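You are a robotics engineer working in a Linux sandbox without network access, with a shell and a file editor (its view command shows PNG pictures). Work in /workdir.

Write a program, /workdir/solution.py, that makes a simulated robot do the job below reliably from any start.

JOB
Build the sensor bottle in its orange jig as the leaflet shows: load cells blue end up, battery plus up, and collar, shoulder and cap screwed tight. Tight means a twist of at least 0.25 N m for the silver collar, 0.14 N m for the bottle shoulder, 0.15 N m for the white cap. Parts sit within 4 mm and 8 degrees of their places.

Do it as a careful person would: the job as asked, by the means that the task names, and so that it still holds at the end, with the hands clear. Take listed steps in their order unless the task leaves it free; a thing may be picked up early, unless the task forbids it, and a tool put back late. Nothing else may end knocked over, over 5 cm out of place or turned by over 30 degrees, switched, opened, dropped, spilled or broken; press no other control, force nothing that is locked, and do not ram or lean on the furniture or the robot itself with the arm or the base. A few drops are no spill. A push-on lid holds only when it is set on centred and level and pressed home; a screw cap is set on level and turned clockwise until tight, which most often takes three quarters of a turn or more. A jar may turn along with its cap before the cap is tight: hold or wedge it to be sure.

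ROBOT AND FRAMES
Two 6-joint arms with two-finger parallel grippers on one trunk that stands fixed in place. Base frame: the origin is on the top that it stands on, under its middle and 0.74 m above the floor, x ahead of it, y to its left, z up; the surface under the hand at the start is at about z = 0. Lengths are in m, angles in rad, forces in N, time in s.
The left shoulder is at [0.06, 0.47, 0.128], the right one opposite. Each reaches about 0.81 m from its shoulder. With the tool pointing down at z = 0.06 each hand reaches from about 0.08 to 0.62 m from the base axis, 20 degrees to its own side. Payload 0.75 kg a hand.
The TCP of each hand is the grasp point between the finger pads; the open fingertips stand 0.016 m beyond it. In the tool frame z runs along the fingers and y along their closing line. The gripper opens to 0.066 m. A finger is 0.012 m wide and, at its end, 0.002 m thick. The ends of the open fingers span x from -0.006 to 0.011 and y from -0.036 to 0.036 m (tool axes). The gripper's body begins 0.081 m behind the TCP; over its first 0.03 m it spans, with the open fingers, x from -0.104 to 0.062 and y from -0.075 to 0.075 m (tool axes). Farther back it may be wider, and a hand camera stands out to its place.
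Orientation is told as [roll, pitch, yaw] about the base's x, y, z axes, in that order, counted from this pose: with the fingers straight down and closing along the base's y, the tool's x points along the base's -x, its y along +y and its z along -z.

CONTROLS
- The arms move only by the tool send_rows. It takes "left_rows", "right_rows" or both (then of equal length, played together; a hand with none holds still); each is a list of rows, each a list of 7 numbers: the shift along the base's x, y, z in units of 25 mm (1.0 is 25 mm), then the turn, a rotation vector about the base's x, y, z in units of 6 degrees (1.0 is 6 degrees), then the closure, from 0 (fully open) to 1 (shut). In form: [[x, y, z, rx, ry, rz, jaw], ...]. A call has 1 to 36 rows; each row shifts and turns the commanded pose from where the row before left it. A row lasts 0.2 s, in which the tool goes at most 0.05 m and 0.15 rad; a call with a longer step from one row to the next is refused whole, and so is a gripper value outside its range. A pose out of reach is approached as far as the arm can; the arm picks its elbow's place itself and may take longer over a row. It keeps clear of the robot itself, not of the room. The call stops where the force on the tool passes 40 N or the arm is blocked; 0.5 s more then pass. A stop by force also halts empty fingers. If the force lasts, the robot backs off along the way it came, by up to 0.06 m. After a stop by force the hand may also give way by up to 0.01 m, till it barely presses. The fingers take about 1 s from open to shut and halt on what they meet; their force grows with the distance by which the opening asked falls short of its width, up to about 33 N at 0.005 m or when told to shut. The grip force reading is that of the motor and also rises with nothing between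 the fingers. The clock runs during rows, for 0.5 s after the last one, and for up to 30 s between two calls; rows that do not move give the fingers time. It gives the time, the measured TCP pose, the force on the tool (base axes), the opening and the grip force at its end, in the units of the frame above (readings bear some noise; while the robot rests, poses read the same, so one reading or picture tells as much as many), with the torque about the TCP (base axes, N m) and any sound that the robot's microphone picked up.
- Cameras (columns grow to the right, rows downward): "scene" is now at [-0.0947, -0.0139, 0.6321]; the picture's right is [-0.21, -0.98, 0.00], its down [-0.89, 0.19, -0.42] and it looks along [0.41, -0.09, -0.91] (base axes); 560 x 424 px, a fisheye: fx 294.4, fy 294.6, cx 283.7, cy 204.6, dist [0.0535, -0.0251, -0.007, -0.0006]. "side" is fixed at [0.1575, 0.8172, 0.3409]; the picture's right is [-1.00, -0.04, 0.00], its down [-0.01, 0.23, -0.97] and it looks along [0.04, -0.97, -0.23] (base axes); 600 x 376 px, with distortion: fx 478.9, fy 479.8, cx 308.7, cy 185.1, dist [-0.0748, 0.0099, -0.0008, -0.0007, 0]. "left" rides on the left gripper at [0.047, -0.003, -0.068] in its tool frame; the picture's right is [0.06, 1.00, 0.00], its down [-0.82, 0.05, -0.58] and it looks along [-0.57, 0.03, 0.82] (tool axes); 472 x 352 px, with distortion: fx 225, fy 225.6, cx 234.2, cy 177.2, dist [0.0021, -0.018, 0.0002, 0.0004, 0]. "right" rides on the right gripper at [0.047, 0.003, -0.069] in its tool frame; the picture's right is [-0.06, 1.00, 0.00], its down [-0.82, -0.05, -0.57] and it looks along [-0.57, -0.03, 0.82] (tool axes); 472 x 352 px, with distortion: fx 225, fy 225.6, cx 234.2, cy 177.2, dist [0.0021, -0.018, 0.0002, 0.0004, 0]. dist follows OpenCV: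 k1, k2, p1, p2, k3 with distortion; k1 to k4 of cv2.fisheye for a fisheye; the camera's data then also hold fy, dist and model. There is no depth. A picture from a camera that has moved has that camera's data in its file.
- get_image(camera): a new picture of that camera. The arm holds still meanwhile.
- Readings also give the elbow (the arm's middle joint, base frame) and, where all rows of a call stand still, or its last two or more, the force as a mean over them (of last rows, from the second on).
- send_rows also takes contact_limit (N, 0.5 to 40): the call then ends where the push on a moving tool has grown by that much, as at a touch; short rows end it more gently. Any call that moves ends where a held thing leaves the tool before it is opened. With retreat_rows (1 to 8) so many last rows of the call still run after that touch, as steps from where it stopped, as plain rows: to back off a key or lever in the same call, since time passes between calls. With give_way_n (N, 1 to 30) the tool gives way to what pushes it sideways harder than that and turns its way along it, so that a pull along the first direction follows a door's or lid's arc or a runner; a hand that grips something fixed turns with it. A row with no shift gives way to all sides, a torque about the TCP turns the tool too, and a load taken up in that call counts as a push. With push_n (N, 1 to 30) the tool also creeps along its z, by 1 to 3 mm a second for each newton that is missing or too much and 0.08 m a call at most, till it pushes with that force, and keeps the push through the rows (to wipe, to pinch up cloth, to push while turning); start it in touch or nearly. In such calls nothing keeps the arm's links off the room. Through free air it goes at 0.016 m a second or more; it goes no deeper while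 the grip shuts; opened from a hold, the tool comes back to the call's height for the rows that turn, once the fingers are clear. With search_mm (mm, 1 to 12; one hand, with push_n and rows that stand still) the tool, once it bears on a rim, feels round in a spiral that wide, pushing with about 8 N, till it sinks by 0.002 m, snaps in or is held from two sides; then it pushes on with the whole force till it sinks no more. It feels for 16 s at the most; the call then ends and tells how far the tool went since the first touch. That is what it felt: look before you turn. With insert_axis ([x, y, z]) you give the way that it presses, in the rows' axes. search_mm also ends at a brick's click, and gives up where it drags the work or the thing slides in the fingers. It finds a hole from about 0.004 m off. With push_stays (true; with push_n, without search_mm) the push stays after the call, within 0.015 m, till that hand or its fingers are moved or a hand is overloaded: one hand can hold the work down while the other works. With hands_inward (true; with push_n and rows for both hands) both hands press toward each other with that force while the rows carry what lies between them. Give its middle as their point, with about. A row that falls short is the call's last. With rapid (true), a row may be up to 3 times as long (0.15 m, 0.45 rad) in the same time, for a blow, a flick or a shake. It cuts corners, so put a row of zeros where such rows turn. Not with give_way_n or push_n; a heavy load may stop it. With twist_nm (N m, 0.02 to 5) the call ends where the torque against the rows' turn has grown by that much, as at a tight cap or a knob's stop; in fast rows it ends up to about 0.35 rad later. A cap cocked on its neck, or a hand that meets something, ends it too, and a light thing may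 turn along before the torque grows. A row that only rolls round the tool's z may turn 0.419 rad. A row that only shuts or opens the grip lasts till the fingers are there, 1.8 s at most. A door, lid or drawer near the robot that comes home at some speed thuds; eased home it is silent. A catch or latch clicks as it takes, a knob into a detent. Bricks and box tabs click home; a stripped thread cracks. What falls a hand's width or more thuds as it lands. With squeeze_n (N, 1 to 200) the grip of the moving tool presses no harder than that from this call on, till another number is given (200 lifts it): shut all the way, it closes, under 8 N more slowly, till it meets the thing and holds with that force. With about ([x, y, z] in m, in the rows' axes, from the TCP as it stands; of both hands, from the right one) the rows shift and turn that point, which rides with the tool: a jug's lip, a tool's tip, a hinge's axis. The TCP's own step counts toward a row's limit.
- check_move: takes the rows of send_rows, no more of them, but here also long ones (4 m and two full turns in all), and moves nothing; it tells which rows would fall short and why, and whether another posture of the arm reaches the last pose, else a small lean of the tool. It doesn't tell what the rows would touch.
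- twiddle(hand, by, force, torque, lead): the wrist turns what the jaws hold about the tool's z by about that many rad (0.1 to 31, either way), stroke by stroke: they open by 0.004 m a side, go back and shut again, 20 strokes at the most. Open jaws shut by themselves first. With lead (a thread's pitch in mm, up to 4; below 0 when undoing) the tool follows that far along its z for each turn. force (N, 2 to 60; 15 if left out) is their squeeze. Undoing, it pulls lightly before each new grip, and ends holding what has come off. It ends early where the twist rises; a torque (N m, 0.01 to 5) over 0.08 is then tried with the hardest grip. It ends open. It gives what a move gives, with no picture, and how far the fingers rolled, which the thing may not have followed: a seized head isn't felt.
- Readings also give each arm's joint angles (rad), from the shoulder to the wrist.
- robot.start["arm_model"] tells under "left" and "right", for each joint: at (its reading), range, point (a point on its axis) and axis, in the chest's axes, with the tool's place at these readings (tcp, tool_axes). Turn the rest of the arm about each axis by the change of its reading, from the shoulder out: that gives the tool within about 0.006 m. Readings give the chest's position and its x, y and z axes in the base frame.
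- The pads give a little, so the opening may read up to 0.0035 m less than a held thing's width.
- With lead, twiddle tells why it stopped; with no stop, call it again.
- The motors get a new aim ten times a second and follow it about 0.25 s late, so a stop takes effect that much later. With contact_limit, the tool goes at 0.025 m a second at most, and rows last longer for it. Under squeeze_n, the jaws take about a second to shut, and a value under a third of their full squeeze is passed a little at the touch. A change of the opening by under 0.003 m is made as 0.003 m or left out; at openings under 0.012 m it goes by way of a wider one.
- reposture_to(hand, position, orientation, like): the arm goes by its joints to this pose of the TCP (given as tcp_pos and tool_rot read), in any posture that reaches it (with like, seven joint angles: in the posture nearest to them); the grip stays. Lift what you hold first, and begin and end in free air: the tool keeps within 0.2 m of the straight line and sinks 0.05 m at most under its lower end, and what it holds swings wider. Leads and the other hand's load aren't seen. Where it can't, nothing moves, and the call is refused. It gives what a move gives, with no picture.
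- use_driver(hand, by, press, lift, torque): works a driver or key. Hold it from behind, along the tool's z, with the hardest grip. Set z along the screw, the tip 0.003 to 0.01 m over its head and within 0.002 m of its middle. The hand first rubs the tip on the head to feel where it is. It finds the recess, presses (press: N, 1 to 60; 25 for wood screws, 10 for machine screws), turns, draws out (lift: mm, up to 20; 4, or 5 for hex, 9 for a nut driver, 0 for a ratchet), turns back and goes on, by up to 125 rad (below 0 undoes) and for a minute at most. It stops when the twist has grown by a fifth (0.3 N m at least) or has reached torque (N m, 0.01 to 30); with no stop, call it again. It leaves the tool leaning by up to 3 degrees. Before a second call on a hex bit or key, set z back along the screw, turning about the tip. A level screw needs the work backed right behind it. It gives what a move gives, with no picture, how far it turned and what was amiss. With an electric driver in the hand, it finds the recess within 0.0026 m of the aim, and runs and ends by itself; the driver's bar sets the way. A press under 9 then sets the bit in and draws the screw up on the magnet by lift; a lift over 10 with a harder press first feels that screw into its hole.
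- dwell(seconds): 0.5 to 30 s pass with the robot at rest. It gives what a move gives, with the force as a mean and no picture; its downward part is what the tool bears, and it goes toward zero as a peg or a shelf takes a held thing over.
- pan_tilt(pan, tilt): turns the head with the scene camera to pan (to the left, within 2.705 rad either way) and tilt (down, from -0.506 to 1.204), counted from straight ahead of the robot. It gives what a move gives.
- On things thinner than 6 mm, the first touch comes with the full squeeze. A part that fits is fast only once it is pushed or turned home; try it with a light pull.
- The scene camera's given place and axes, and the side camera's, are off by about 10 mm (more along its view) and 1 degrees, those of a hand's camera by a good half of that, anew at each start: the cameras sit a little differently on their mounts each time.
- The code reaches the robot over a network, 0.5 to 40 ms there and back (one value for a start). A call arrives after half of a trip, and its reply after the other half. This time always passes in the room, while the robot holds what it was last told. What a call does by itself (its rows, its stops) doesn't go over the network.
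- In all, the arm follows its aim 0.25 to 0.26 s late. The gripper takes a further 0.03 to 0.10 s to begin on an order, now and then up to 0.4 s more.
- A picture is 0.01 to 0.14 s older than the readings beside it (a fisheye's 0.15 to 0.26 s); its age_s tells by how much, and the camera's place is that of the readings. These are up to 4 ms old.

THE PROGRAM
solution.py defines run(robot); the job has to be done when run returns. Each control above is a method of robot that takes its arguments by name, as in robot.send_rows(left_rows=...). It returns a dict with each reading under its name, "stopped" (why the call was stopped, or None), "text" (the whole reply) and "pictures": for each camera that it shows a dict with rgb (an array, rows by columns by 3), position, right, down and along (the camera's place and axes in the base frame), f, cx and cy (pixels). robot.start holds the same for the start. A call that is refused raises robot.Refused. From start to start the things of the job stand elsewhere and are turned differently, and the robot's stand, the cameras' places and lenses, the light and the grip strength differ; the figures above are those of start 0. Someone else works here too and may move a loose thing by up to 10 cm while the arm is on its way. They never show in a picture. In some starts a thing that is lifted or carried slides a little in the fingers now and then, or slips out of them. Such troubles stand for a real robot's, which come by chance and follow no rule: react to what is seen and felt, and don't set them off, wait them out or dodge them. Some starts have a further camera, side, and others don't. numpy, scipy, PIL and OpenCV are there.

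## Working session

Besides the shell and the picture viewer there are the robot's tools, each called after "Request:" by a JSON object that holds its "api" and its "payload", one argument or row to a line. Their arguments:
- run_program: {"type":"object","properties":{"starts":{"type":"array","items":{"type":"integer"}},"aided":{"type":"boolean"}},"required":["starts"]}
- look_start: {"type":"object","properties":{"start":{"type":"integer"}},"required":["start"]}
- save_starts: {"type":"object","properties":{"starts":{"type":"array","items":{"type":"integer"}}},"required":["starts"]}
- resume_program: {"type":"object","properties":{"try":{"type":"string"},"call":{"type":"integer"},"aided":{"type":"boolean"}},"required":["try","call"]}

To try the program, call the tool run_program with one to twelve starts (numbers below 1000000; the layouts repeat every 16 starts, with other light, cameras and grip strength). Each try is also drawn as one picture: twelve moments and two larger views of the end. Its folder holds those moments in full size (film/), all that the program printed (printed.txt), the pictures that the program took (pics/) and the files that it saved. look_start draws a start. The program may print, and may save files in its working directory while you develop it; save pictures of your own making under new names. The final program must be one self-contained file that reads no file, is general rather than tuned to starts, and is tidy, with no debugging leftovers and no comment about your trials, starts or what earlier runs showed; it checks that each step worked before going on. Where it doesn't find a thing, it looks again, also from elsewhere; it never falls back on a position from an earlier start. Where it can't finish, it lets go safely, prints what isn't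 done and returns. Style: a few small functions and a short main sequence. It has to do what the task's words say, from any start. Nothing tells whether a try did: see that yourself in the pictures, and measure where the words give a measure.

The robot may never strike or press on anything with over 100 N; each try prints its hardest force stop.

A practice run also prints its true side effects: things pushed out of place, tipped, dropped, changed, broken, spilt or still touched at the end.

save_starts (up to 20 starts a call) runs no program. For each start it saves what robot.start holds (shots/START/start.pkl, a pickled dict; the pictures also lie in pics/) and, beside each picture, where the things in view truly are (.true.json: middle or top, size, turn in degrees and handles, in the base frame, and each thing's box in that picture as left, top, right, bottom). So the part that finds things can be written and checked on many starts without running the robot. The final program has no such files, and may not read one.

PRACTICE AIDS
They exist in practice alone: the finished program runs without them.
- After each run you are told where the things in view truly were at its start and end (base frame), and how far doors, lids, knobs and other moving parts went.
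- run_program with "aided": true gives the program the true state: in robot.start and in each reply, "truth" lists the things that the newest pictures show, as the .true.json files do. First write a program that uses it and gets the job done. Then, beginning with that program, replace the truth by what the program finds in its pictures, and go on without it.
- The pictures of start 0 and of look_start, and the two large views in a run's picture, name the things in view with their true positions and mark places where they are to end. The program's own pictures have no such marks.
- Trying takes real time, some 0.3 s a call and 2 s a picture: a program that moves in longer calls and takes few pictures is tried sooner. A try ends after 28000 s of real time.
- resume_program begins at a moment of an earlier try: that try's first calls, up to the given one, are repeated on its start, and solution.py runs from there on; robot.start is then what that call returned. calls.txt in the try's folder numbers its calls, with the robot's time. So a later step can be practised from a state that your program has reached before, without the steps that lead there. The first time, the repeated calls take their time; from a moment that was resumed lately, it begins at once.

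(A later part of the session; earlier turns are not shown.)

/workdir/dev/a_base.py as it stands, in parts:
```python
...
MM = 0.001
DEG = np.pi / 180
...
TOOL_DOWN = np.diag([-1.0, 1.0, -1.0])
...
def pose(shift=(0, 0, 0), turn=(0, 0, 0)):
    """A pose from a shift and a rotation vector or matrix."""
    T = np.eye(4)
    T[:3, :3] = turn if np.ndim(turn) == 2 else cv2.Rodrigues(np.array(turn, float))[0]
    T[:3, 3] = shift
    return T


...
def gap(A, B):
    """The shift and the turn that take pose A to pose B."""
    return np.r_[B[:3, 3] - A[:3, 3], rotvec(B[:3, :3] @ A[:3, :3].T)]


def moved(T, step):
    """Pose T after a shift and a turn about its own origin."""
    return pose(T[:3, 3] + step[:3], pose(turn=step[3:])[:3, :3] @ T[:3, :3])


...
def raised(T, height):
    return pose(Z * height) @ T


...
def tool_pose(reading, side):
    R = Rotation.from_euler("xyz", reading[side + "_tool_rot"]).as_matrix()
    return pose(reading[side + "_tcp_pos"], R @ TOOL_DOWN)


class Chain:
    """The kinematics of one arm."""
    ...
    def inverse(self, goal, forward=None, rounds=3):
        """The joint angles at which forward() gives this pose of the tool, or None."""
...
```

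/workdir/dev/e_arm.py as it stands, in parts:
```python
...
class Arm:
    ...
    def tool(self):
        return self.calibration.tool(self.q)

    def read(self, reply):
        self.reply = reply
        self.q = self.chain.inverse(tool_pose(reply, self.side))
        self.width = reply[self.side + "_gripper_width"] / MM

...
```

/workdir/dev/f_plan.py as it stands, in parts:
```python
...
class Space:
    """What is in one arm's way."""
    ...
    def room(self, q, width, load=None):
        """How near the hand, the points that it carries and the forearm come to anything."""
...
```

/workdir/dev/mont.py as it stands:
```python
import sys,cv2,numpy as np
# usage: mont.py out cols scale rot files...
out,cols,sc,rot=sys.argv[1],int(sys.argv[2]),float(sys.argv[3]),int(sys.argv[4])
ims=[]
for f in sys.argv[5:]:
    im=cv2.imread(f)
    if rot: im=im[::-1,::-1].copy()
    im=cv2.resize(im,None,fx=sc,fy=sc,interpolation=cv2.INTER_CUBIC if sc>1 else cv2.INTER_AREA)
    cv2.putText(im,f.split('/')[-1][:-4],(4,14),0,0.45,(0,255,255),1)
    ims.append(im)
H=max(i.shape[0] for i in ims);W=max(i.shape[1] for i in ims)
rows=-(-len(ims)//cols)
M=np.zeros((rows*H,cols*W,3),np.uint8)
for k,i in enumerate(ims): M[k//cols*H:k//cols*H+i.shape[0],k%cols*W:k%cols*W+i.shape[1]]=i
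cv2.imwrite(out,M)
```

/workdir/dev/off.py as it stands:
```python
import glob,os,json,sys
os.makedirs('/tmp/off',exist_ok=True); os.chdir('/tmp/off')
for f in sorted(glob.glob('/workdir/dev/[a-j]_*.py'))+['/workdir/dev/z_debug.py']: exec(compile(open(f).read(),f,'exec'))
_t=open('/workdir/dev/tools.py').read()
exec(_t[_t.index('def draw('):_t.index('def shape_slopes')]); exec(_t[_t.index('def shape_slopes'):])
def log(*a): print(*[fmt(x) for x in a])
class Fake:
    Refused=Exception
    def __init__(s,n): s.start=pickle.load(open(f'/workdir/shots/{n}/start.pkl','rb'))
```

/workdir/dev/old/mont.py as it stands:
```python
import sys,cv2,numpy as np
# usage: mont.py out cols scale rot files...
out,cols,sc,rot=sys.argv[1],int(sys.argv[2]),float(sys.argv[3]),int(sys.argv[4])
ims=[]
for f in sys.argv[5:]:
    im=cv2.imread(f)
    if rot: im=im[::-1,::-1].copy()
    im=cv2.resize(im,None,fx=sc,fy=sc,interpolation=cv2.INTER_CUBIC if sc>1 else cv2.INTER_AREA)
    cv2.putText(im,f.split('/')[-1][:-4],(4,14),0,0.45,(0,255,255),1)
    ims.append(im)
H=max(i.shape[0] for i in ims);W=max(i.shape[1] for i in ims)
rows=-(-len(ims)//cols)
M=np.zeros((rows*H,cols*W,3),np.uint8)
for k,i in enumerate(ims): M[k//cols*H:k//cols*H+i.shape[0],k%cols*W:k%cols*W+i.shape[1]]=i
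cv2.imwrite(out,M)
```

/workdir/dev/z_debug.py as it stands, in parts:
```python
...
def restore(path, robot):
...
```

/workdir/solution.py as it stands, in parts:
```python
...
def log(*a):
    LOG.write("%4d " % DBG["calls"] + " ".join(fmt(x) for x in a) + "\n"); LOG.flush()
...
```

View /tmp/m.png

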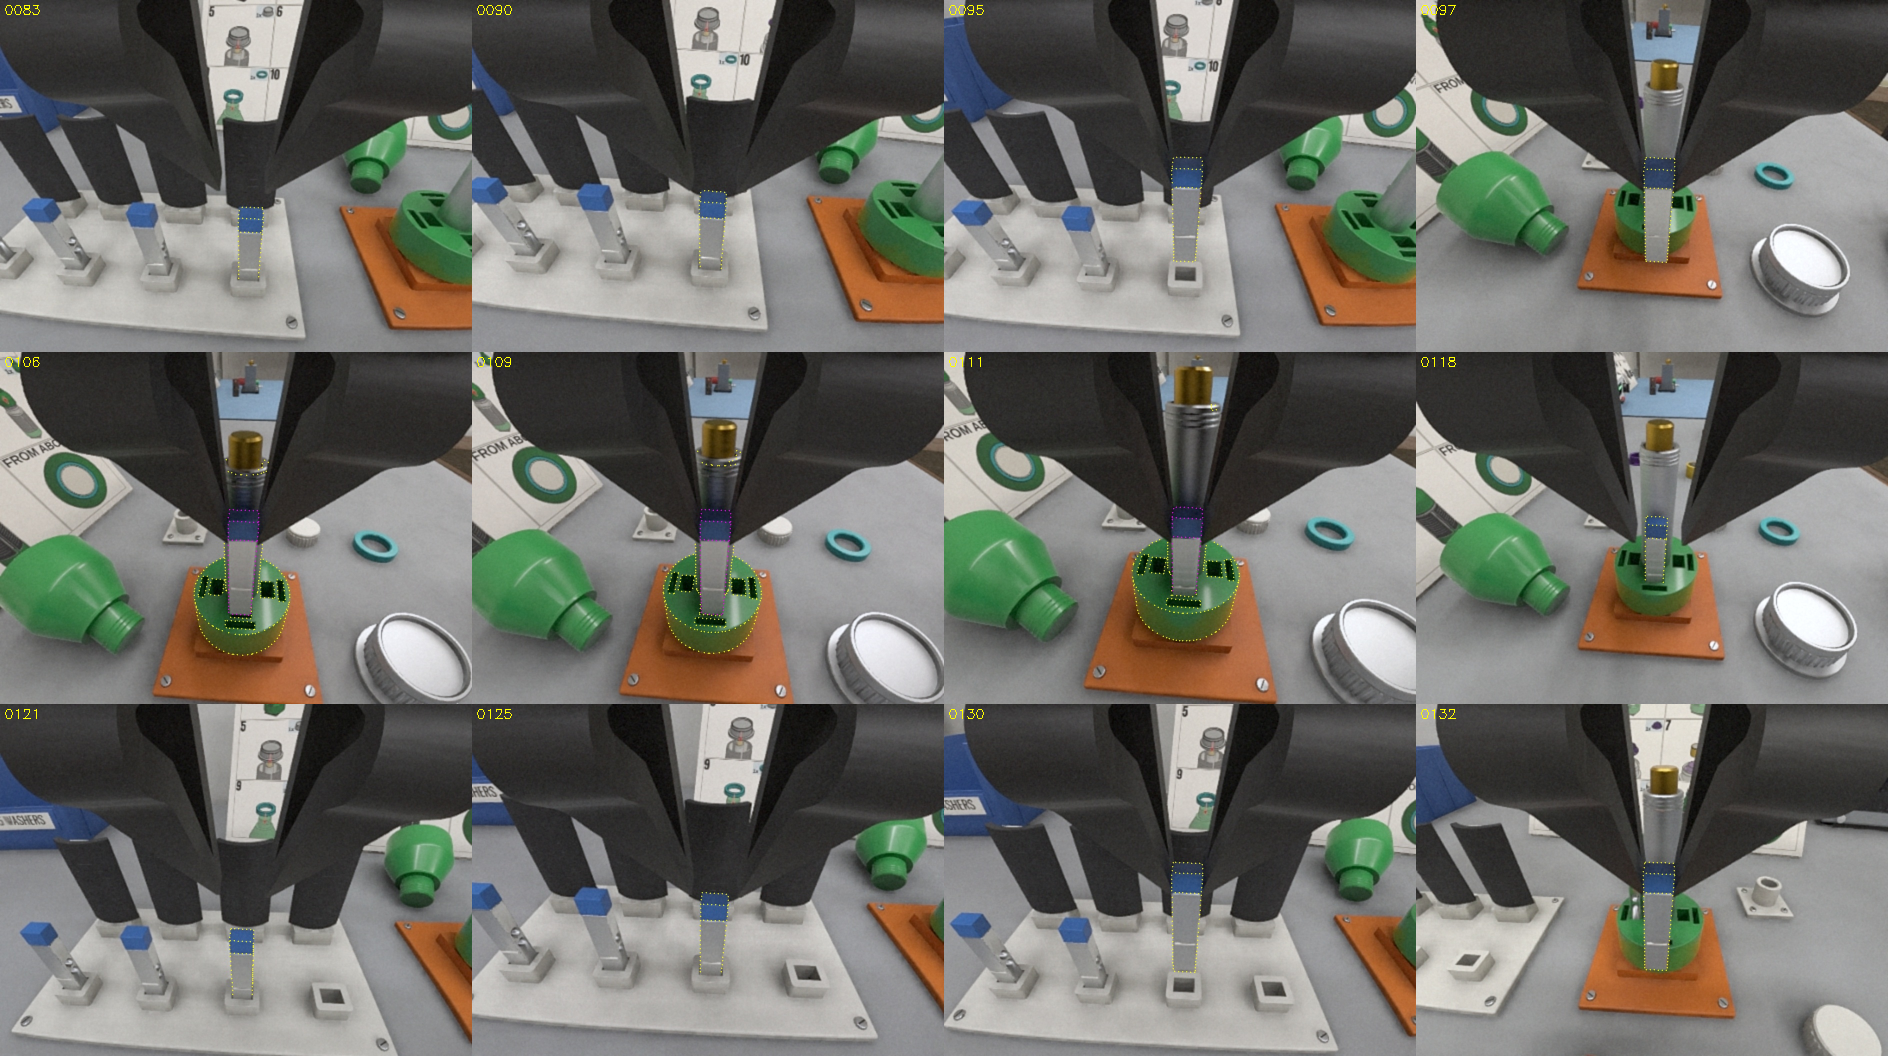

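```bash
cd /workdir; python dev/mont.py /tmp/m.png 2 1.0 0 runs/011_start0/ov/0144.jpg runs/011_start0/ov/0146.jpg; ls runs/011_start0/film; python - <<'E'
exec(open('/workdir/dev/off.py').read())
np.set_printoptions(precision=2,suppress=True)
for k in (1,2):
    bench=restore(f'/workdir/runs/011_start0/state_cell_hover{k}.pkl',None)
    arm=bench.arms[0]; print(arm.q, arm.tool, arm.held.in_hand, np.degrees(np.arccos(-arm.tool[2,2])))
    print(Space(bench,arm).room(arm.q,11.1))
E
```

```text
00_127s.png
01_134s.png
02_142s.png
03_150s.png
04_159s.png
05_171s.png
06_171s.png
07_197s.png
08_210s.png
09_222s.png
10_246s.png
11_247s.png
[ 1.14  0.39  1.45  0.15  1.01 -0.46] [[-0.    1.   -0.    0.25]
 [ 0.95  0.   -0.3  -0.01]
 [-0.3  -0.01 -0.95  0.11]
 [ 0.    0.    0.    1.  ]] [[ 0.95 -0.   -0.31  0.02]
 [-0.   -1.    0.    0.  ]
 [-0.31  0.   -0.95  0.06]
 [ 0.    0.    0.    1.  ]] 17.62011464793085
0.0002443937681137834
[ 1.35  0.55  1.19 -0.34  1.31  1.43] [[-0.94  0.01  0.33  0.24]
 [ 0.01  1.   -0.01 -0.02]
 [-0.33 -0.   -0.94  0.11]
 [ 0.    0.    0.    1.  ]] [[ 0.94 -0.01 -0.34  0.03]
 [-0.02 -1.   -0.01  0.  ]
 [-0.34  0.01 -0.94  0.06]
 [ 0.    0.    0.    1.  ]] 19.270034820832773
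0.00035221893552110265
```

View /tmp/m.png

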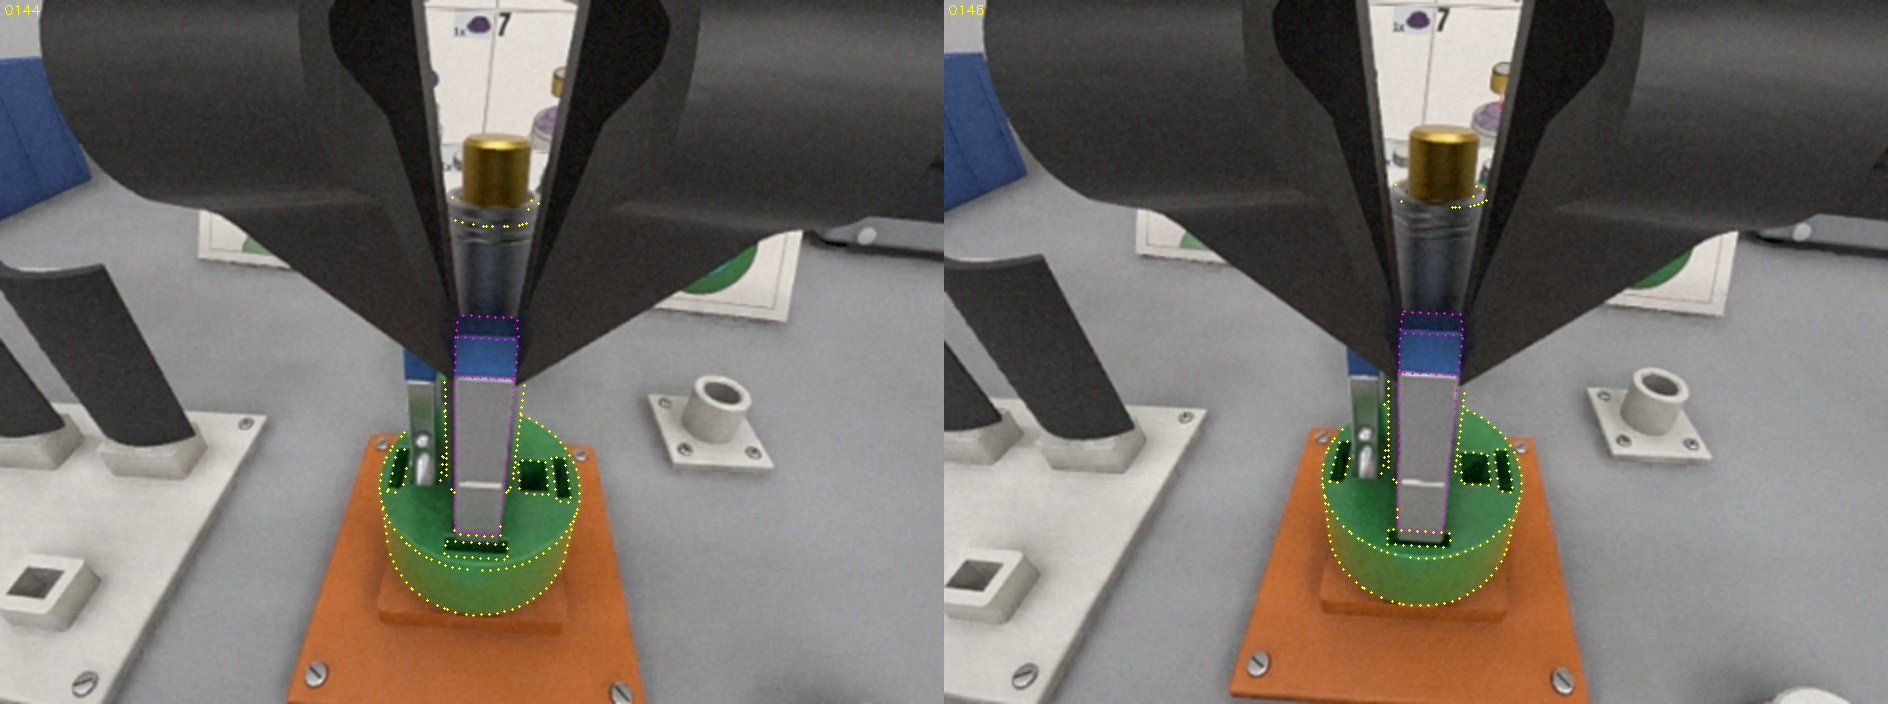

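View /workdir/runs/011_start0/film.png

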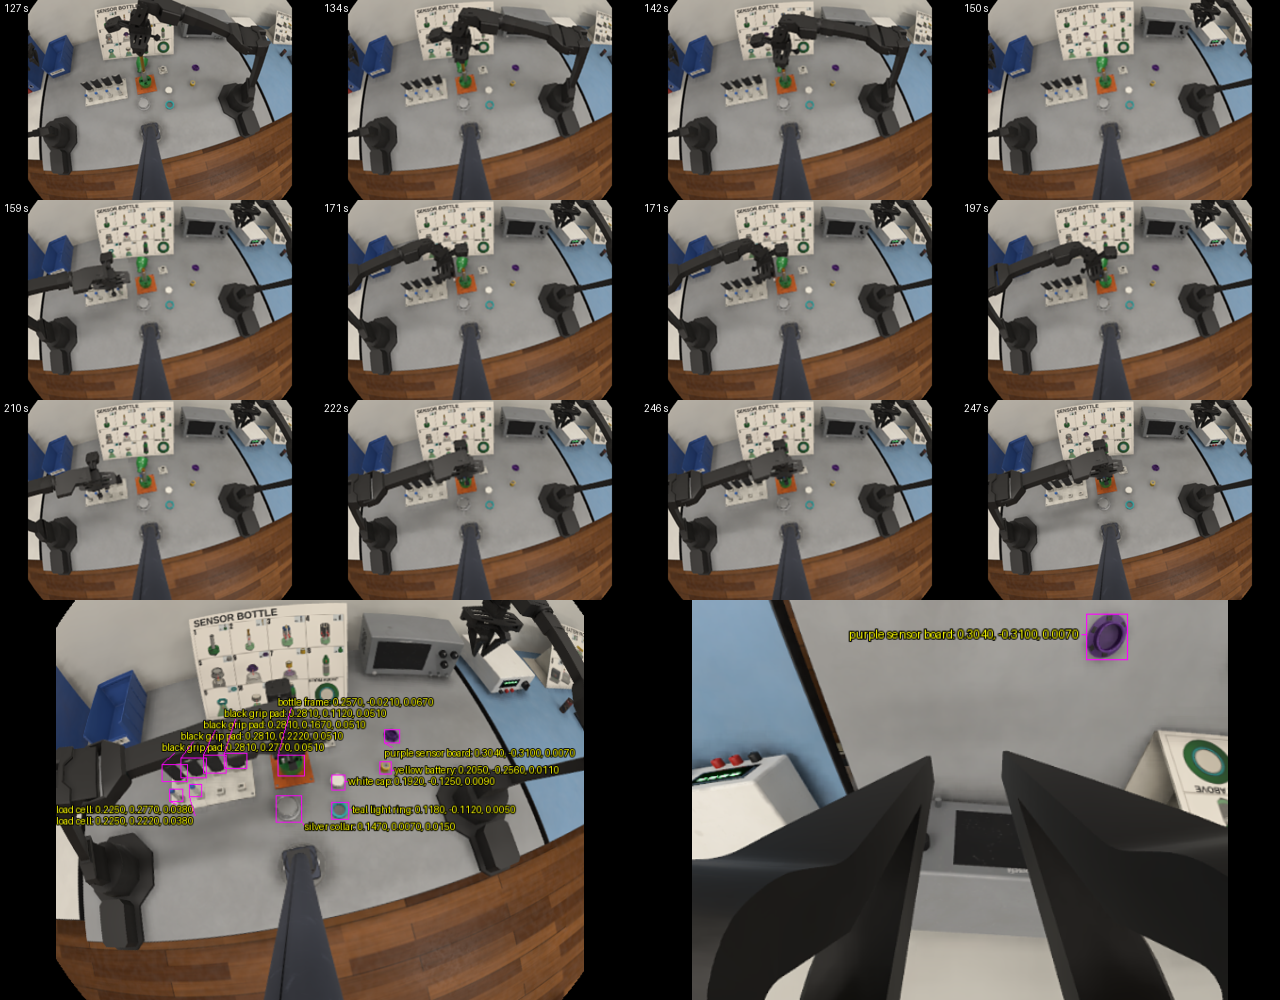

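```bash
cd /workdir; cat > dev/t_servo.py <<'E'

import pickle
UNITS = np.r_[[0.025] * 3, [6 * DEG] * 3]
def run(robot):
    side='right'; ch=Chain(robot.start,side); log=[]
    st=dict(T=tool_pose(robot.start,side))
    def send(goals,tag,**kw):
        P=[st['T'],*goals]
        rows=[list(gap(a,b)/UNITS)+[0.0] for a,b in zip(P,P[1:])]
        r=robot.send_rows(right_rows=rows,**kw)
        st['T']=goals[-1]
        log.append((tag,st['T'].copy(),tool_pose(r,side),np.array(r['right_joint angles'])[[0,1,3,4,5,6]],r['right_force'],r['clock']))
    def line(d,n): return [moved(st['T'],np.array(d,float)*(i+1)/n) for i in range(n)]
    G=pose([0.2,-0.05,0.22],Z*1.0)@pose(turn=-Y*0.4)@pose(turn=TOOL_DOWN)
    send(line(gap(st['T'],G),14),'go')
    for i in range(6): send(line([1e-5,0,0,0,0,0],1),'tiny')
    for i in range(10): send([st['T']@pose(turn=Z*0.05*(-1)**i)],'roll')
    send(line([0,0,-.012,0,0,0],4),'pre')
    for i in range(40): send(line([0,0,-.0003,0,0,0],1),'z0.3')
    for i in range(12): send(line([0,0,-.002,0,0,0],8),'z2slow')
    send(line([0,0,.07,0,0,0],4),'pre'); send(line([0,0,-.012,0,0,0],4),'pre')
    for i in range(12): send(line([0,0,-.002,0,0,0],1),'z2fast')
    for i in range(8): send(line([0,0,-.005,0,0,0],1),'z5fast')
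    for i in range(8):
        send(line([0,0,.03,0,0,0],2)+[st['T']],'updown')
    for i in range(8):
        T=st['T']; send(line([0,0,.02,0,0,0],2)+[raised(T,h*MM) for h in (14,9,5,3,1.5,.5,0)],'updownslow')
    send(line([.012,0,0,0,0,0],4),'pre')
    for i in range(30): send(line([.0003,0,0,0,0,0],1),'x0.3')
    pickle.dump(log,open('log.pkl','wb'))
E
cat dev/a_base.py dev/t_servo.py > solution.py
```

```text
(no output)
```

Request:
{"api": "run_program", "payload": {
  "starts": [0]
}}

```text
start 0: the program ran to its end; ended at 142 s after 139 calls; force stops 0; side effects: none; picture: runs/012_start0/film.png
truly, at the start (base frame, m): load cell middle [0.225, 0.277, 0.038], turned 0.0 degrees; black grip pad middle [0.281, 0.277, 0.051], turned 180.0 degrees; load cell middle [0.225, 0.222, 0.038], turned 0.0 degrees; black grip pad middle [0.281, 0.222, 0.051], turned 180.0 degrees; load cell middle [0.225, 0.167, 0.038], turned 0.0 degrees; black grip pad middle [0.281, 0.167, 0.051], turned 180.0 degrees; load cell middle [0.225, 0.112, 0.038], turned 0.0 degrees; black grip pad middle [0.281, 0.112, 0.051], turned 180.0 degrees; brass weight middle [0.32, -0.125, 0.062], turned -90.0 degrees; purple sensor board middle [0.304, -0.31, 0.007], turned -175.0 degrees; yellow battery middle [0.205, -0.256, 0.011], turned 74.0 degrees; teal light ring middle [0.118, -0.112, 0.005], turned 55.0 degrees; silver collar middle [0.147, 0.007, 0.015], turned 7.0 degrees; bottle shoulder middle [0.362, -0.014, 0.025], turned 66.0 degrees; white cap middle [0.192, -0.125, 0.009], turned -129.0 degrees; bottle frame middle [0.255, -0.02, 0.066], turned -90.0 degrees
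truly, at the end (base frame, m): load cell middle [0.225, 0.277, 0.038], turned 0.0 degrees; black grip pad middle [0.281, 0.277, 0.051], turned 180.0 degrees; load cell middle [0.225, 0.222, 0.038], turned 0.0 degrees; black grip pad middle [0.281, 0.222, 0.051], turned 180.0 degrees; load cell middle [0.225, 0.167, 0.038], turned 0.0 degrees; black grip pad middle [0.281, 0.167, 0.051], turned 180.0 degrees; load cell middle [0.225, 0.112, 0.038], turned 0.0 degrees; black grip pad middle [0.281, 0.112, 0.051], turned 180.0 degrees; brass weight middle [0.32, -0.125, 0.062], turned -90.0 degrees; purple sensor board middle [0.304, -0.31, 0.007], turned -175.0 degrees; yellow battery middle [0.205, -0.256, 0.011], turned 74.0 degrees; teal light ring middle [0.118, -0.112, 0.005], turned 55.0 degrees; silver collar middle [0.147, 0.007, 0.015], turned 7.0 degrees; bottle shoulder middle [0.362, -0.014, 0.025], turned 66.0 degrees; white cap middle [0.192, -0.125, 0.009], turned -129.0 degrees; bottle frame middle [0.255, -0.02, 0.066], turned -90.0 degrees
```

```bash
cd /workdir; python - <<'E'
exec(open('/workdir/dev/tools.py').read())
np.set_printoptions(precision=1,suppress=True,linewidth=200)
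L=pickle.load(open('runs/012_start0/log.pkl','rb'))
ch=Chain(pickle.load(open('shots/0/start.pkl','rb')),'right')
for l in L:
    e=gap(l[1],l[2]); print('%-10s'%l[0],e*1e3,'q-aim',(l[3]-ch.inverse(l[1]))*1e3, ((l[3]-L[0][3])*1e3).astype(int))
E
```

```text
go         [ 1.8  0.3 -0.1 -6.4 19.5  1.3] q-aim [-13.    8.9 -14.   23.6  15.2 -20.3] [0 0 0 0 0 0]
tiny       [ 1.7 -0.2 -0.9 -6.4 19.5  1.3] q-aim [-13.    6.9  -9.   23.6  13.2 -20.3] [ 0 -2  5  0 -2  0]
tiny       [ 1.6 -0.3 -1.  -6.4 19.5  1.3] q-aim [-12.9   6.9  -9.   23.6  13.2 -20.3] [ 0 -2  5  0 -2  0]
tiny       [ 1.6 -0.4 -1.  -6.4 19.5  1.3] q-aim [-12.9   6.9  -9.   23.6  11.2 -20.2] [ 0 -2  5  0 -4  0]
tiny       [ 1.5 -0.4 -1.  -6.5 19.5  3.3] q-aim [-12.9   5.9  -8.9  23.6  11.2 -20.2] [ 0 -3  5  0 -4  0]
tiny       [ 1.4 -0.5 -1.  -6.5 19.5  3.3] q-aim [-12.9   5.9  -6.9  23.6  11.2 -20.2] [ 0 -3  7  0 -4  0]
tiny       [ 1.3 -0.6 -1.  -6.5 19.5  3.3] q-aim [-12.8   5.9  -6.9  23.5  11.2 -20.2] [ 0 -3  7  0 -4  0]
roll       [ 0.6 -0.4 -0.9 -8.9 14.1 14.9] q-aim [ -8.8   5.9  -6.9  22.5  11.2 -30.1] [ 4 -3  7 -1 -4 39]
roll       [ 0.2  0.1 -1.1 -3.1 17.4  7.4] q-aim [ -8.8   5.9  -5.9  25.5   8.2 -22.2] [ 4 -3  8  2 -7 -2]
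roll       [ 0.8 -0.6 -1.1 -7.3 13.   9.9] q-aim [ -8.8   3.9  -5.9  20.5   9.2 -24.1] [ 4 -4  8 -3 -6 45]
roll       [ 0.7 -0.8 -1.2 -7.5 18.   2.6] q-aim [ -8.8   3.9  -5.9  20.5   9.2 -16.2] [ 4 -4  8 -3 -6  4]
roll       [-0.2 -0.7 -1.3 -8.4 18.3 13.4] q-aim [ -8.8   3.9  -5.9  25.5  11.2 -28.1] [ 4 -4  8  2 -4 41]
roll       [-0.3 -0.6 -1.1 -5.5 21.1  6.1] q-aim [ -8.8   3.9  -5.9  25.5   9.2 -22.2] [ 4 -4  8  2 -6 -2]
roll       [ 0.3 -0.3 -0.9 -5.7 15.3 13.1] q-aim [ -8.8   3.9  -3.9  23.5   8.2 -26.1] [ 4 -4 10  0 -7 43]
roll       [ 0.1 -0.2 -0.9 -2.6 18.1  3.8] q-aim [ -8.8   3.9  -3.9  23.5   6.2 -18.2] [ 4 -4 10  0 -8  2]
roll       [ 0.2 -0.3 -0.9 -4.  14.1 11.1] q-aim [ -8.8   3.9  -3.9  23.5   6.2 -26.1] [ 4 -4 10  0 -8 43]
roll       [ 0.1 -0.2 -0.9 -1.2 18.4  1.1] q-aim [ -8.8   3.9  -3.9  23.5   6.2 -15.2] [ 4 -4 10  0 -8  5]
pre        [-0.2 -0.6  1.   2.6 17.   6.6] q-aim [ -8.8  -1.8  -4.6  26.2   5.2 -21.9] [  4  -6  44   0 -48   4]
z0.3       [-0.2 -0.7  1.2  2.6 17.   6.6] q-aim [ -8.8  -1.9  -3.4  26.2   6.2 -22. ] [  4  -6  46   0 -48   4]
z0.3       [-0.2 -0.6  1.5  2.6 17.   6.6] q-aim [ -8.8  -2.   -4.3  26.3   7.2 -22.2] [  4  -6  46   0 -48   4]
z0.3       [-0.2 -0.7  1.7  2.6 17.   6.6] q-aim [ -8.8  -2.1  -5.2  26.4   8.1 -22.3] [  4  -6  46   0 -48   4]
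z0.3       [-0.3 -0.3  1.4  2.6 17.   6.6] q-aim [ -8.8  -2.2  -4.   26.4   5.1 -22.5] [  4  -6  48   0 -52   4]
z0.3       [-0.3 -0.3  1.6  2.6 17.   6.6] q-aim [ -8.8  -2.4  -3.9  26.5   6.1 -22.6] [  4  -6  50   0 -52   4]
z0.3       [-0.4 -0.6  1.4  3.2 19.8  7.7] q-aim [ -8.8  -2.5  -2.8  26.6   6.1 -22.7] [  4  -6  52   0 -54   4]
z0.3       [-0.4 -0.6  1.6  3.2 19.8  7.7] q-aim [ -8.8  -2.6  -3.6  26.6   5.  -22.9] [  4  -6  52   0 -56   4]
z0.3       [-0.4 -0.7  1.9  2.6 17.   6.6] q-aim [ -8.8  -2.7  -4.5  26.7   6.  -23. ] [  4  -6  52   0 -56   4]
z0.3       [-0.4 -0.6  2.2  5.3 17.4  7.4] q-aim [ -8.8  -2.8  -5.4  26.8   7.  -23.2] [  4  -6  52   0 -56   4]
z0.3       [-0.4 -0.6  2.4  5.3 17.4  7.4] q-aim [ -8.8  -2.9  -4.2  26.8   5.9 -23.3] [  4  -6  54   0 -58   4]
z0.3       [-0.4 -0.7  2.5  5.3 17.4  7.4] q-aim [ -8.8  -3.1  -5.1  26.9   6.9 -23.5] [  4  -6  54   0 -58   4]
z0.3       [-0.3 -0.2  2.9  6.1 16.9  7.4] q-aim [ -8.8  -5.2  -5.9  27.    5.9 -23.6] [  4  -9  54   0 -60   4]
z0.3       [-0.5 -0.7  2.8  5.3 17.4  7.4] q-aim [ -8.8  -5.3  -4.8  27.1   5.8 -23.8] [  4  -9  56   0 -60   4]
z0.3       [-0.5 -0.7  3.   5.3 17.4  7.4] q-aim [ -8.8  -5.4  -5.6  27.1   6.8 -23.9] [  4  -9  56   0 -60   4]
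z0.3       [-0.5 -0.6  2.4  5.3 17.4  7.4] q-aim [ -8.8  -5.6  -3.5  27.2   5.8 -24.1] [  4  -9  58   0 -62   4]
z0.3       [-0.5 -0.7  2.6  5.3 17.4  7.4] q-aim [ -8.8  -5.7  -4.3  27.3   6.8 -24.2] [  4  -9  58   0 -62   4]
z0.3       [-0.6 -0.8  2.8  5.3 17.4  7.4] q-aim [ -8.8  -5.8  -5.2  27.3   7.7 -24.4] [  4  -9  58   0 -62   4]
z0.3       [-0.6 -0.8  3.   5.3 17.4  7.4] q-aim [ -8.8  -5.9  -4.1  27.4   8.7 -24.5] [  4  -9  60   0 -62   4]
z0.3       [-0.5 -0.4  3.4  6.1 16.9  7.4] q-aim [ -8.8  -6.1  -4.9  27.5   5.7 -24.7] [  4  -9  60   0 -66   4]
z0.3       [-0.6 -0.8  3.1  5.3 17.4  7.4] q-aim [ -8.8  -6.2  -3.8  27.6   6.6 -24.8] [  4  -9  62   0 -66   4]
z0.3       [-0.8 -0.9  2.5  4.4 18.   9.3] q-aim [ -8.8  -6.3  -3.6  27.6   6.6 -24. ] [  4  -9  64   0 -68   5]
z0.3       [-0.7 -0.6  2.9  6.1 16.9  9.4] q-aim [ -8.8  -6.5  -2.4  27.7   5.6 -24.1] [  4  -9  66   0 -70   5]
z0.3       [-0.7 -0.5  3.1  6.1 16.9  9.4] q-aim [ -8.8  -6.6  -3.3  27.8   6.5 -24.3] [  4  -9  66   0 -70   5]
z0.3       [-0.7 -0.6  3.3  6.1 16.9  9.4] q-aim [ -8.8  -6.7  -4.1  27.9   7.5 -24.4] [  4  -9  66   0 -70   5]
z0.3       [-0.7 -0.7  3.5  6.1 16.9  9.4] q-aim [ -8.8  -6.9  -5.   27.9   8.5 -24.6] [  4  -9  66   0 -70   5]
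z0.3       [-0.8 -0.7  3.7  6.1 16.9  9.4] q-aim [ -8.8  -7.   -5.8  28.    7.5 -24.7] [  4  -9  66   0 -72   5]
z0.3       [-0.4 -0.6  4.   7.8 15.8  9.4] q-aim [ -8.8  -7.1  -4.7  28.1   5.4 -24.9] [  4  -9  68   0 -74   5]
z0.3       [-0.6 -1.1  3.3  6.1 16.9  9.4] q-aim [ -8.8  -7.3  -2.5  28.2   4.4 -25. ] [  4  -9  70   0 -76   5]
z0.3       [-0.6 -1.1  3.5  6.1 16.9  9.4] q-aim [ -8.8  -7.4  -3.3  28.2   5.4 -25.2] [  4  -9  70   0 -76   5]
z0.3       [-0.6 -1.2  3.7  6.1 16.9  9.4] q-aim [ -8.8  -7.5  -4.2  28.3   6.3 -25.3] [  4  -9  70   0 -76   5]
z0.3       [-0.6 -0.8  3.9  8.8 17.4 10.2] q-aim [ -8.8  -7.7  -3.   28.4   5.3 -25.4] [  4  -9  72   0 -78   5]
z0.3       [-0.6 -0.9  4.1  7.8 15.8  9.4] q-aim [ -8.8  -7.8  -3.9  28.5   4.3 -25.6] [  4  -9  72   0 -80   5]
z0.3       [-0.6 -0.9  4.3  7.8 15.8  9.4] q-aim [ -8.8  -8.   -4.7  28.5   5.2 -25.7] [  4  -9  72   0 -80   5]
z0.3       [-0.7 -1.   3.5  6.1 16.9  9.4] q-aim [ -8.8  -8.1  -1.5  28.6   6.2 -25.9] [  4  -9  76   0 -80   5]
z0.3       [-0.6 -0.7  3.9  8.8 17.4 10.2] q-aim [ -8.8  -8.3  -2.4  28.7   4.2 -26. ] [  4  -9  76   0 -84   5]
z0.3       [-0.7 -0.7  4.   7.8 15.8  9.4] q-aim [ -8.8  -8.4  -3.2  28.8   5.1 -26.2] [  4  -9  76   0 -84   5]
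z0.3       [-0.7 -0.8  4.2  7.8 15.8  9.4] q-aim [ -8.8  -8.5  -4.   28.8   6.1 -26.4] [  4  -9  76   0 -84   5]
z0.3       [-0.7 -0.8  4.4  7.8 15.8  9.4] q-aim [ -8.8  -8.7  -3.8  28.9   7.1 -26.5] [  4  -9  78   0 -84   5]
z0.3       [-0.7 -0.8  4.6  7.8 15.8  9.4] q-aim [ -8.8  -8.8  -4.7  29.    8.  -26.7] [  4  -9  78   0 -84   5]
z0.3       [-0.9 -0.7  4.7 10.4 16.3 10.2] q-aim [ -8.8  -9.   -3.5  28.1   5.  -26.8] [  4  -9  80  -1 -88   5]
z2slow     [-0.8 -0.8  5.4 10.4 16.3 10.2] q-aim [ -8.8 -10.   -6.   28.6   6.4 -27.8] [  4  -9  82  -1 -92   5]
z2slow     [-1.  -0.7  5.5 12.1 15.2 10.2] q-aim [ -8.8 -11.1  -4.4  29.1   5.9 -26.8] [   4   -9   90   -1 -100    7]
z2slow     [-1.  -1.2  4.4 12.1 15.2 10.2] q-aim [ -8.8 -12.1   1.2  29.6   0.3 -27.9] [   4   -9  100   -1 -112    7]
z2slow     [-1.1 -1.1  4.5 13.  14.7 10.2] q-aim [ -8.8 -13.3   0.8  28.2  -0.2 -26.9] [   4   -9  106   -3 -119    9]
z2slow     [-1.2 -1.2  4.7 13.  14.7 10.2] q-aim [ -8.8 -14.5   2.5  28.7  -0.8 -25.9] [   4   -9  112   -3 -126   11]
z2slow     [-1.1 -1.4  4.8 13.  14.7 10.2] q-aim [ -8.8 -15.7   4.2  29.3  -1.4 -27. ] [   4   -9  120   -3 -133   11]
z2slow     [-1.4 -1.5  4.5 15.6 15.1 11. ] q-aim [ -8.8 -16.9   6.   27.9  -5.  -27. ] [   4   -9  127   -5 -143   12]
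z2slow     [-1.1 -1.6  4.1 15.6 15.1 11. ] q-aim [ -8.8 -14.2   5.8  28.4  -4.6 -26.1] [   4   -4  132   -5 -149   14]
z2slow     [-1.5 -2.   3.2 13.  14.7 10.2] q-aim [ -8.8 -15.6   9.7  27.   -6.2 -27.2] [   4   -4  141   -7 -157   14]
z2slow     [-1.2 -1.4  3.3 15.1 14.3 10.6] q-aim [ -8.8 -15.    8.6  27.6  -6.8 -26.3] [   4   -3  145   -7 -164   16]
z2slow     [-1.3 -1.8  3.5 15.1 14.3 10.6] q-aim [ -8.8 -16.4  10.6  28.3  -7.4 -25.4] [   4   -3  151   -7 -171   18]
z2slow     [-1.3 -1.5  2.3 14.6 13.6 10.2] q-aim [ -8.8 -14.9  12.6  27.9 -10.  -26.5] [   4    0  159   -8 -180   18]
pre        [ -0.8  -1.4 -11.4 -13.4  21.8   4.5] q-aim [ -8.8   6.6  24.2  23.5 -14.  -12.1] [  4  -4 -32   3  42  -2]
pre        [-0.6  0.5 -5.2 -0.8 19.1  7.5] q-aim [ -8.8   5.8  10.2  25.6  -9.5 -17.5] [ 4 -4 -6  3  8 -2]
z2fast     [-0.8  0.2 -5.1 -3.  19.5  8.1] q-aim [ -8.8   3.5   8.8  26.   -7.9 -18.4] [ 4 -6 -2  3  2 -2]
z2fast     [-0.5  0.5 -3.9  0.9 18.1  8.5] q-aim [ -8.8   3.1   5.6  26.4  -8.4 -19.4] [ 4 -6  1  3 -4 -2]
z2fast     [-0.5  1.  -3.   3.1 17.8  9. ] q-aim [ -8.8   2.8   5.4  26.7  -6.8 -20.3] [ 4 -6  7  3 -8 -2]
z2fast     [-0.8  0.4 -3.8  0.9 18.1 10.5] q-aim [ -8.8   2.3   7.2  25.1  -7.3 -21.2] [  4  -6  15   2 -16  -2]
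z2fast     [-0.9  0.2 -3.3  0.9 18.1 10.5] q-aim [ -8.8   1.9   7.1  25.5  -7.8 -22.2] [  4  -6  21   2 -22  -2]
z2fast     [-0.6  0.5 -2.6  2.7 19.1 11.3] q-aim [ -8.8   1.4   6.   26.   -8.3 -23.1] [  4  -6  26   2 -30  -2]
z2fast     [-1.3 -0.1 -2.9  0.9 18.1 11.5] q-aim [ -8.8   0.8   7.   26.4  -6.7 -24. ] [  4  -6  32   2 -34  -2]
z2fast     [-1.   0.1 -2.8  3.5 18.5 12.3] q-aim [ -8.8   0.2   8.   26.8  -9.2 -25. ] [  4  -6  40   2 -44  -2]
z2fast     [-1.1  0.1 -2.   5.2 17.5 12.4] q-aim [ -8.8  -0.4   7.1  27.3  -7.7 -25.9] [  4  -6  44   2 -48  -2]
z2fast     [-0.7  0.1 -1.5  5.2 17.5 12.4] q-aim [ -8.8  -1.1   6.2  27.7  -8.3 -26.9] [  4  -6  50   2 -56  -2]
z2fast     [-1.  -0.2 -1.4  5.2 17.5 12.4] q-aim [ -8.8  -1.8   6.4  28.2  -6.8 -25.9] [  4  -6  56   2 -60   0]
z2fast     [-1.2 -0.6 -1.5  5.2 17.5 12.4] q-aim [ -8.8  -4.6   8.7  28.6  -7.3 -26.8] [  4  -9  64   2 -68   0]
z5fast     [-1.2 -0.8 -1.1  6.1 16.9 12.4] q-aim [ -8.8  -6.6  10.4  27.8  -9.1 -27.3] [  4  -9  80   0 -86   2]
z5fast     [-1.2 -0.8  0.5 10.4 16.3 13.2] q-aim [ -8.8  -9.    8.5  29.1  -9.  -26.8] [   4   -9   92    0 -102    5]
z5fast     [-1.3 -1.5  0.7 10.4 16.3 13.2] q-aim [ -8.8 -11.6  10.9  29.4  -9.9 -27.3] [   4   -9  108   -1 -119    7]
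z5fast     [-1.1 -1.5  2.  13.  14.7 10.2] q-aim [ -8.8 -14.5  11.5  26.7  -9.8 -24.9] [   4   -9  122   -5 -135   12]
z5fast     [-1.3 -1.6  2.9 15.6 15.1 11. ] q-aim [ -8.8 -15.6  12.4  28.2  -8.8 -25.6] [   4   -6  136   -5 -150   14]
z5fast     [-1.2 -2.   3.3 17.3 14.  11. ] q-aim [ -8.8 -17.   11.6  27.6 -10.8 -26.3] [   4   -4  148   -7 -168   16]
z5fast     [-1.5 -2.3  3.5 17.3 14.  11. ] q-aim [ -8.8 -17.6  11.1  28.2  -8.8 -27. ] [   4   -2  159   -8 -182   18]
z5fast     [-1.3 -2.1  3.1 14.6 13.6 10.2] q-aim [ -8.8 -15.5  11.9  29.8  -8.8 -26.8] [   4    3  173   -8 -197   21]
updown     [-1.  -1.   2.2 14.6 13.6 10.2] q-aim [ -8.8 -12.5   9.9  29.8  -9.8 -28.8] [   4    6  171   -8 -198   19]
updown     [-1.1 -1.4  2.3 12.1 15.2 10.2] q-aim [ -8.8 -12.5   7.9  29.8  -6.8 -28.8] [   4    6  169   -8 -195   19]
updown     [-1.2 -1.9  1.6 12.1 15.2  8.2] q-aim [ -8.8 -12.5  11.9  27.8  -8.8 -24.8] [   4    6  173  -10 -197   23]
updown     [-1.1 -1.9  2.1 13.  14.6  8.2] q-aim [ -8.8 -14.5   9.9  27.8  -8.8 -24.8] [   4    4  171  -10 -197   23]
updown     [-1.3 -2.1  1.9 11.3 15.7 10.2] q-aim [ -8.8 -14.5  11.9  29.8  -6.8 -26.8] [   4    4  173   -8 -195   21]
updown     [-1.2 -1.8  2.3 13.  14.7 10.2] q-aim [ -8.8 -14.5  11.9  29.8  -8.8 -26.8] [   4    4  173   -8 -197   21]
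updown     [-1.2 -1.9  3.  11.3 15.7 10.2] q-aim [ -8.8 -14.5   9.9  29.8  -4.8 -28.8] [   4    4  171   -8 -194   19]
updown     [-1.  -1.1  3.2 14.6 13.6 10.2] q-aim [ -8.8 -14.5   7.9  29.8  -6.8 -28.8] [   4    4  169   -8 -195   19]
updownslow [-1.2 -1.7  1.7 13.  14.7 10.2] q-aim [ -8.8 -14.5  12.9  27.8  -9.8 -26.8] [   4    4  173  -10 -198   21]
updownslow [-1.1 -1.4  2.2 13.  14.7 10.2] q-aim [ -8.8 -14.5  11.9  27.8  -9.8 -26.8] [   4    4  173  -10 -198   21]
updownslow [-1.2 -1.5  1.8 13.  14.7 10.2] q-aim [ -8.8 -14.5  12.9  27.8 -11.8 -26.8] [   4    4  173  -10 -200   21]
updownslow [-1.2 -1.7  2.4 13.  14.7 10.2] q-aim [ -8.8 -14.5   9.9  27.8  -8.8 -26.8] [   4    4  171  -10 -197   21]
updownslow [-1.1 -1.3  2.6 13.  14.7 10.2] q-aim [ -8.8 -12.5   7.9  27.8  -8.8 -26.8] [   4    6  169  -10 -197   21]
updownslow [-1.1 -1.3  1.7 13.  14.7 10.2] q-aim [ -8.8 -12.5  11.9  27.8  -9.8 -26.8] [   4    6  173  -10 -198   21]
updownslow [-1.2 -1.5  1.3 13.  14.7 10.2] q-aim [ -8.8 -12.5  12.9  27.8  -9.8 -26.8] [   4    6  173  -10 -198   21]
updownslow [-1.1 -1.4  1.7 13.  14.7 10.2] q-aim [ -8.8 -12.5  11.9  27.8  -8.8 -26.8] [   4    6  173  -10 -197   21]
pre        [-4.3 -4.3 -1.8  4.4 18.   7.3] q-aim [ -2.7 -16.2  25.5  25.5 -10.6 -17.4] [ -21   13  173    2 -200   -7]
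x0.3       [-4.  -4.4 -3.1  3.6 18.5  7.3] q-aim [ -3.9 -14.5  25.9  27.1 -10.6 -19.4] [ -23   16  173    3 -200  -10]
x0.3       [-4.2 -4.3 -3.1  3.6 18.5  7.3] q-aim [ -3.1 -12.8  26.2  26.7 -10.5 -18.5] [ -23   18  173    3 -200  -10]
x0.3       [-3.5 -4.2 -2.5  3.6 18.5  7.3] q-aim [ -5.4 -13.1  26.6  26.4 -12.5 -19.6] [ -26   18  173    3 -202  -12]
x0.3       [-3.8 -4.2 -2.5  3.6 18.5  7.3] q-aim [ -4.6 -13.4  26.9  26.  -12.5 -18.6] [ -26   18  173    3 -202  -12]
x0.3       [-3.3 -4.4 -3.   3.6 18.5  9.3] q-aim [ -5.8 -13.6  27.3  27.7 -12.5 -21.7] [ -28   18  173    5 -202  -16]
x0.3       [-3.5 -4.3 -2.9  2.7 19.1  7.3] q-aim [ -5.1 -13.9  25.7  27.3 -12.5 -20.8] [ -28   18  171    5 -202  -16]
x0.3       [-3.8 -4.2 -2.8  2.7 19.1  7.3] q-aim [ -4.3 -14.2  26.   27.  -12.5 -19.9] [ -28   18  171    5 -202  -16]
x0.3       [-3.1 -4.5 -2.8  3.6 18.5  9.3] q-aim [ -6.5 -14.5  26.4  26.6 -12.5 -21.9] [ -31   18  171    5 -202  -19]
x0.3       [-3.4 -4.4 -2.8  3.6 18.5  7.3] q-aim [ -5.8 -14.8  26.8  27.2 -12.4 -21. ] [ -31   18  171    6 -202  -19]
x0.3       [-3.6 -4.3 -2.8  4.4 18.   7.3] q-aim [ -5.  -15.1  27.1  26.9 -12.4 -20.1] [ -31   18  171    6 -202  -19]
x0.3       [-3.2 -4.5 -3.1  3.1 17.8  9. ] q-aim [ -6.2 -14.4  27.5  26.5 -12.4 -23.2] [ -33   18  171    6 -202  -23]
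x0.3       [-3.4 -4.4 -3.   3.6 18.5  9.3] q-aim [ -5.5 -14.7  25.9  26.2 -12.4 -22.2] [ -33   18  169    6 -202  -23]
x0.3       [-3.7 -4.3 -2.9  3.6 18.5  9.3] q-aim [ -4.7 -14.9  26.3  25.8 -12.4 -21.3] [ -33   18  169    6 -202  -23]
x0.3       [-3.9 -4.2 -2.8  5.2 17.4  9.4] q-aim [ -3.9 -15.2  26.6  25.4 -12.4 -20.4] [ -33   18  169    6 -202  -23]
x0.3       [-3.5 -4.3 -3.4  2.6 17.   8.6] q-aim [ -5.2 -13.5  27.   27.1 -12.4 -20.5] [ -35   20  169    8 -202  -24]
x0.3       [-3.7 -4.2 -3.2  3.6 18.5  9.3] q-aim [ -4.4 -13.8  25.4  26.7 -12.4 -21.5] [ -35   20  167    8 -202  -26]
x0.3       [-3.9 -4.1 -3.1  3.6 18.5  9.3] q-aim [ -5.6 -14.1  25.8  26.4 -12.4 -20.6] [ -37   20  167    8 -202  -26]
x0.3       [-3.4 -3.8 -2.4  5.2 17.4  9.4] q-aim [ -5.9 -14.4  25.1  28.  -12.3 -21.7] [ -38   20  165   10 -202  -28]
x0.3       [-3.7 -3.8 -2.4  5.2 17.4  9.4] q-aim [ -5.1 -14.7  25.5  27.7 -12.3 -20.8] [ -38   20  165   10 -202  -28]
x0.3       [-3.1 -4.1 -2.2  5.2 17.4  9.4] q-aim [ -6.3 -15.   25.9  27.3 -12.3 -22.8] [ -40   20  165   10 -202  -31]
x0.3       [-3.3 -4.  -2.2  5.2 17.4  9.4] q-aim [ -5.6 -13.3  26.3  26.9 -12.3 -21.9] [ -40   23  165   10 -202  -31]
x0.3       [-3.6 -3.9 -2.1  5.2 17.4  9.4] q-aim [ -4.8 -13.6  24.7  26.6 -12.3 -21. ] [ -40   23  163   10 -202  -31]
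x0.3       [-3.1 -4.1 -2.1  5.2 17.4  9.4] q-aim [ -6.  -13.9  25.   27.2 -12.3 -22.1] [ -42   23  163   11 -202  -32]
x0.3       [-3.3 -4.1 -2.1  6.1 16.9  9.4] q-aim [ -5.3 -14.2  25.4  26.9 -12.3 -21.2] [ -42   23  163   11 -202  -32]
x0.3       [-3.5 -4.  -2.   6.1 16.9  9.4] q-aim [ -4.5 -14.5  25.8  26.5 -12.3 -20.2] [ -42   23  163   11 -202  -32]
x0.3       [-3.8 -3.9 -1.9  6.1 16.9  9.4] q-aim [ -3.7 -14.8  26.2  26.2 -12.3 -19.3] [ -42   23  163   11 -202  -32]
x0.3       [-3.5 -4.1 -1.9  6.1 16.9  9.4] q-aim [ -6.  -15.1  26.6  25.8 -12.3 -21.4] [ -44   23  163   11 -202  -35]
x0.3       [-3.7 -4.  -1.8  6.1 16.9  9.4] q-aim [ -5.2 -15.4  25.   25.4 -12.3 -20.5] [ -44   23  161   11 -202  -35]
x0.3       [-4.  -4.  -1.7  6.1 16.9  9.4] q-aim [ -4.5 -15.7  25.4  25.1 -12.3 -19.6] [ -44   23  161   11 -202  -35]
x0.3       [-3.6 -4.  -3.   3.6 18.5  9.3] q-aim [ -3.7 -13.   25.7  26.7 -12.3 -20.6] [ -44   26  161   13 -202  -37]
```

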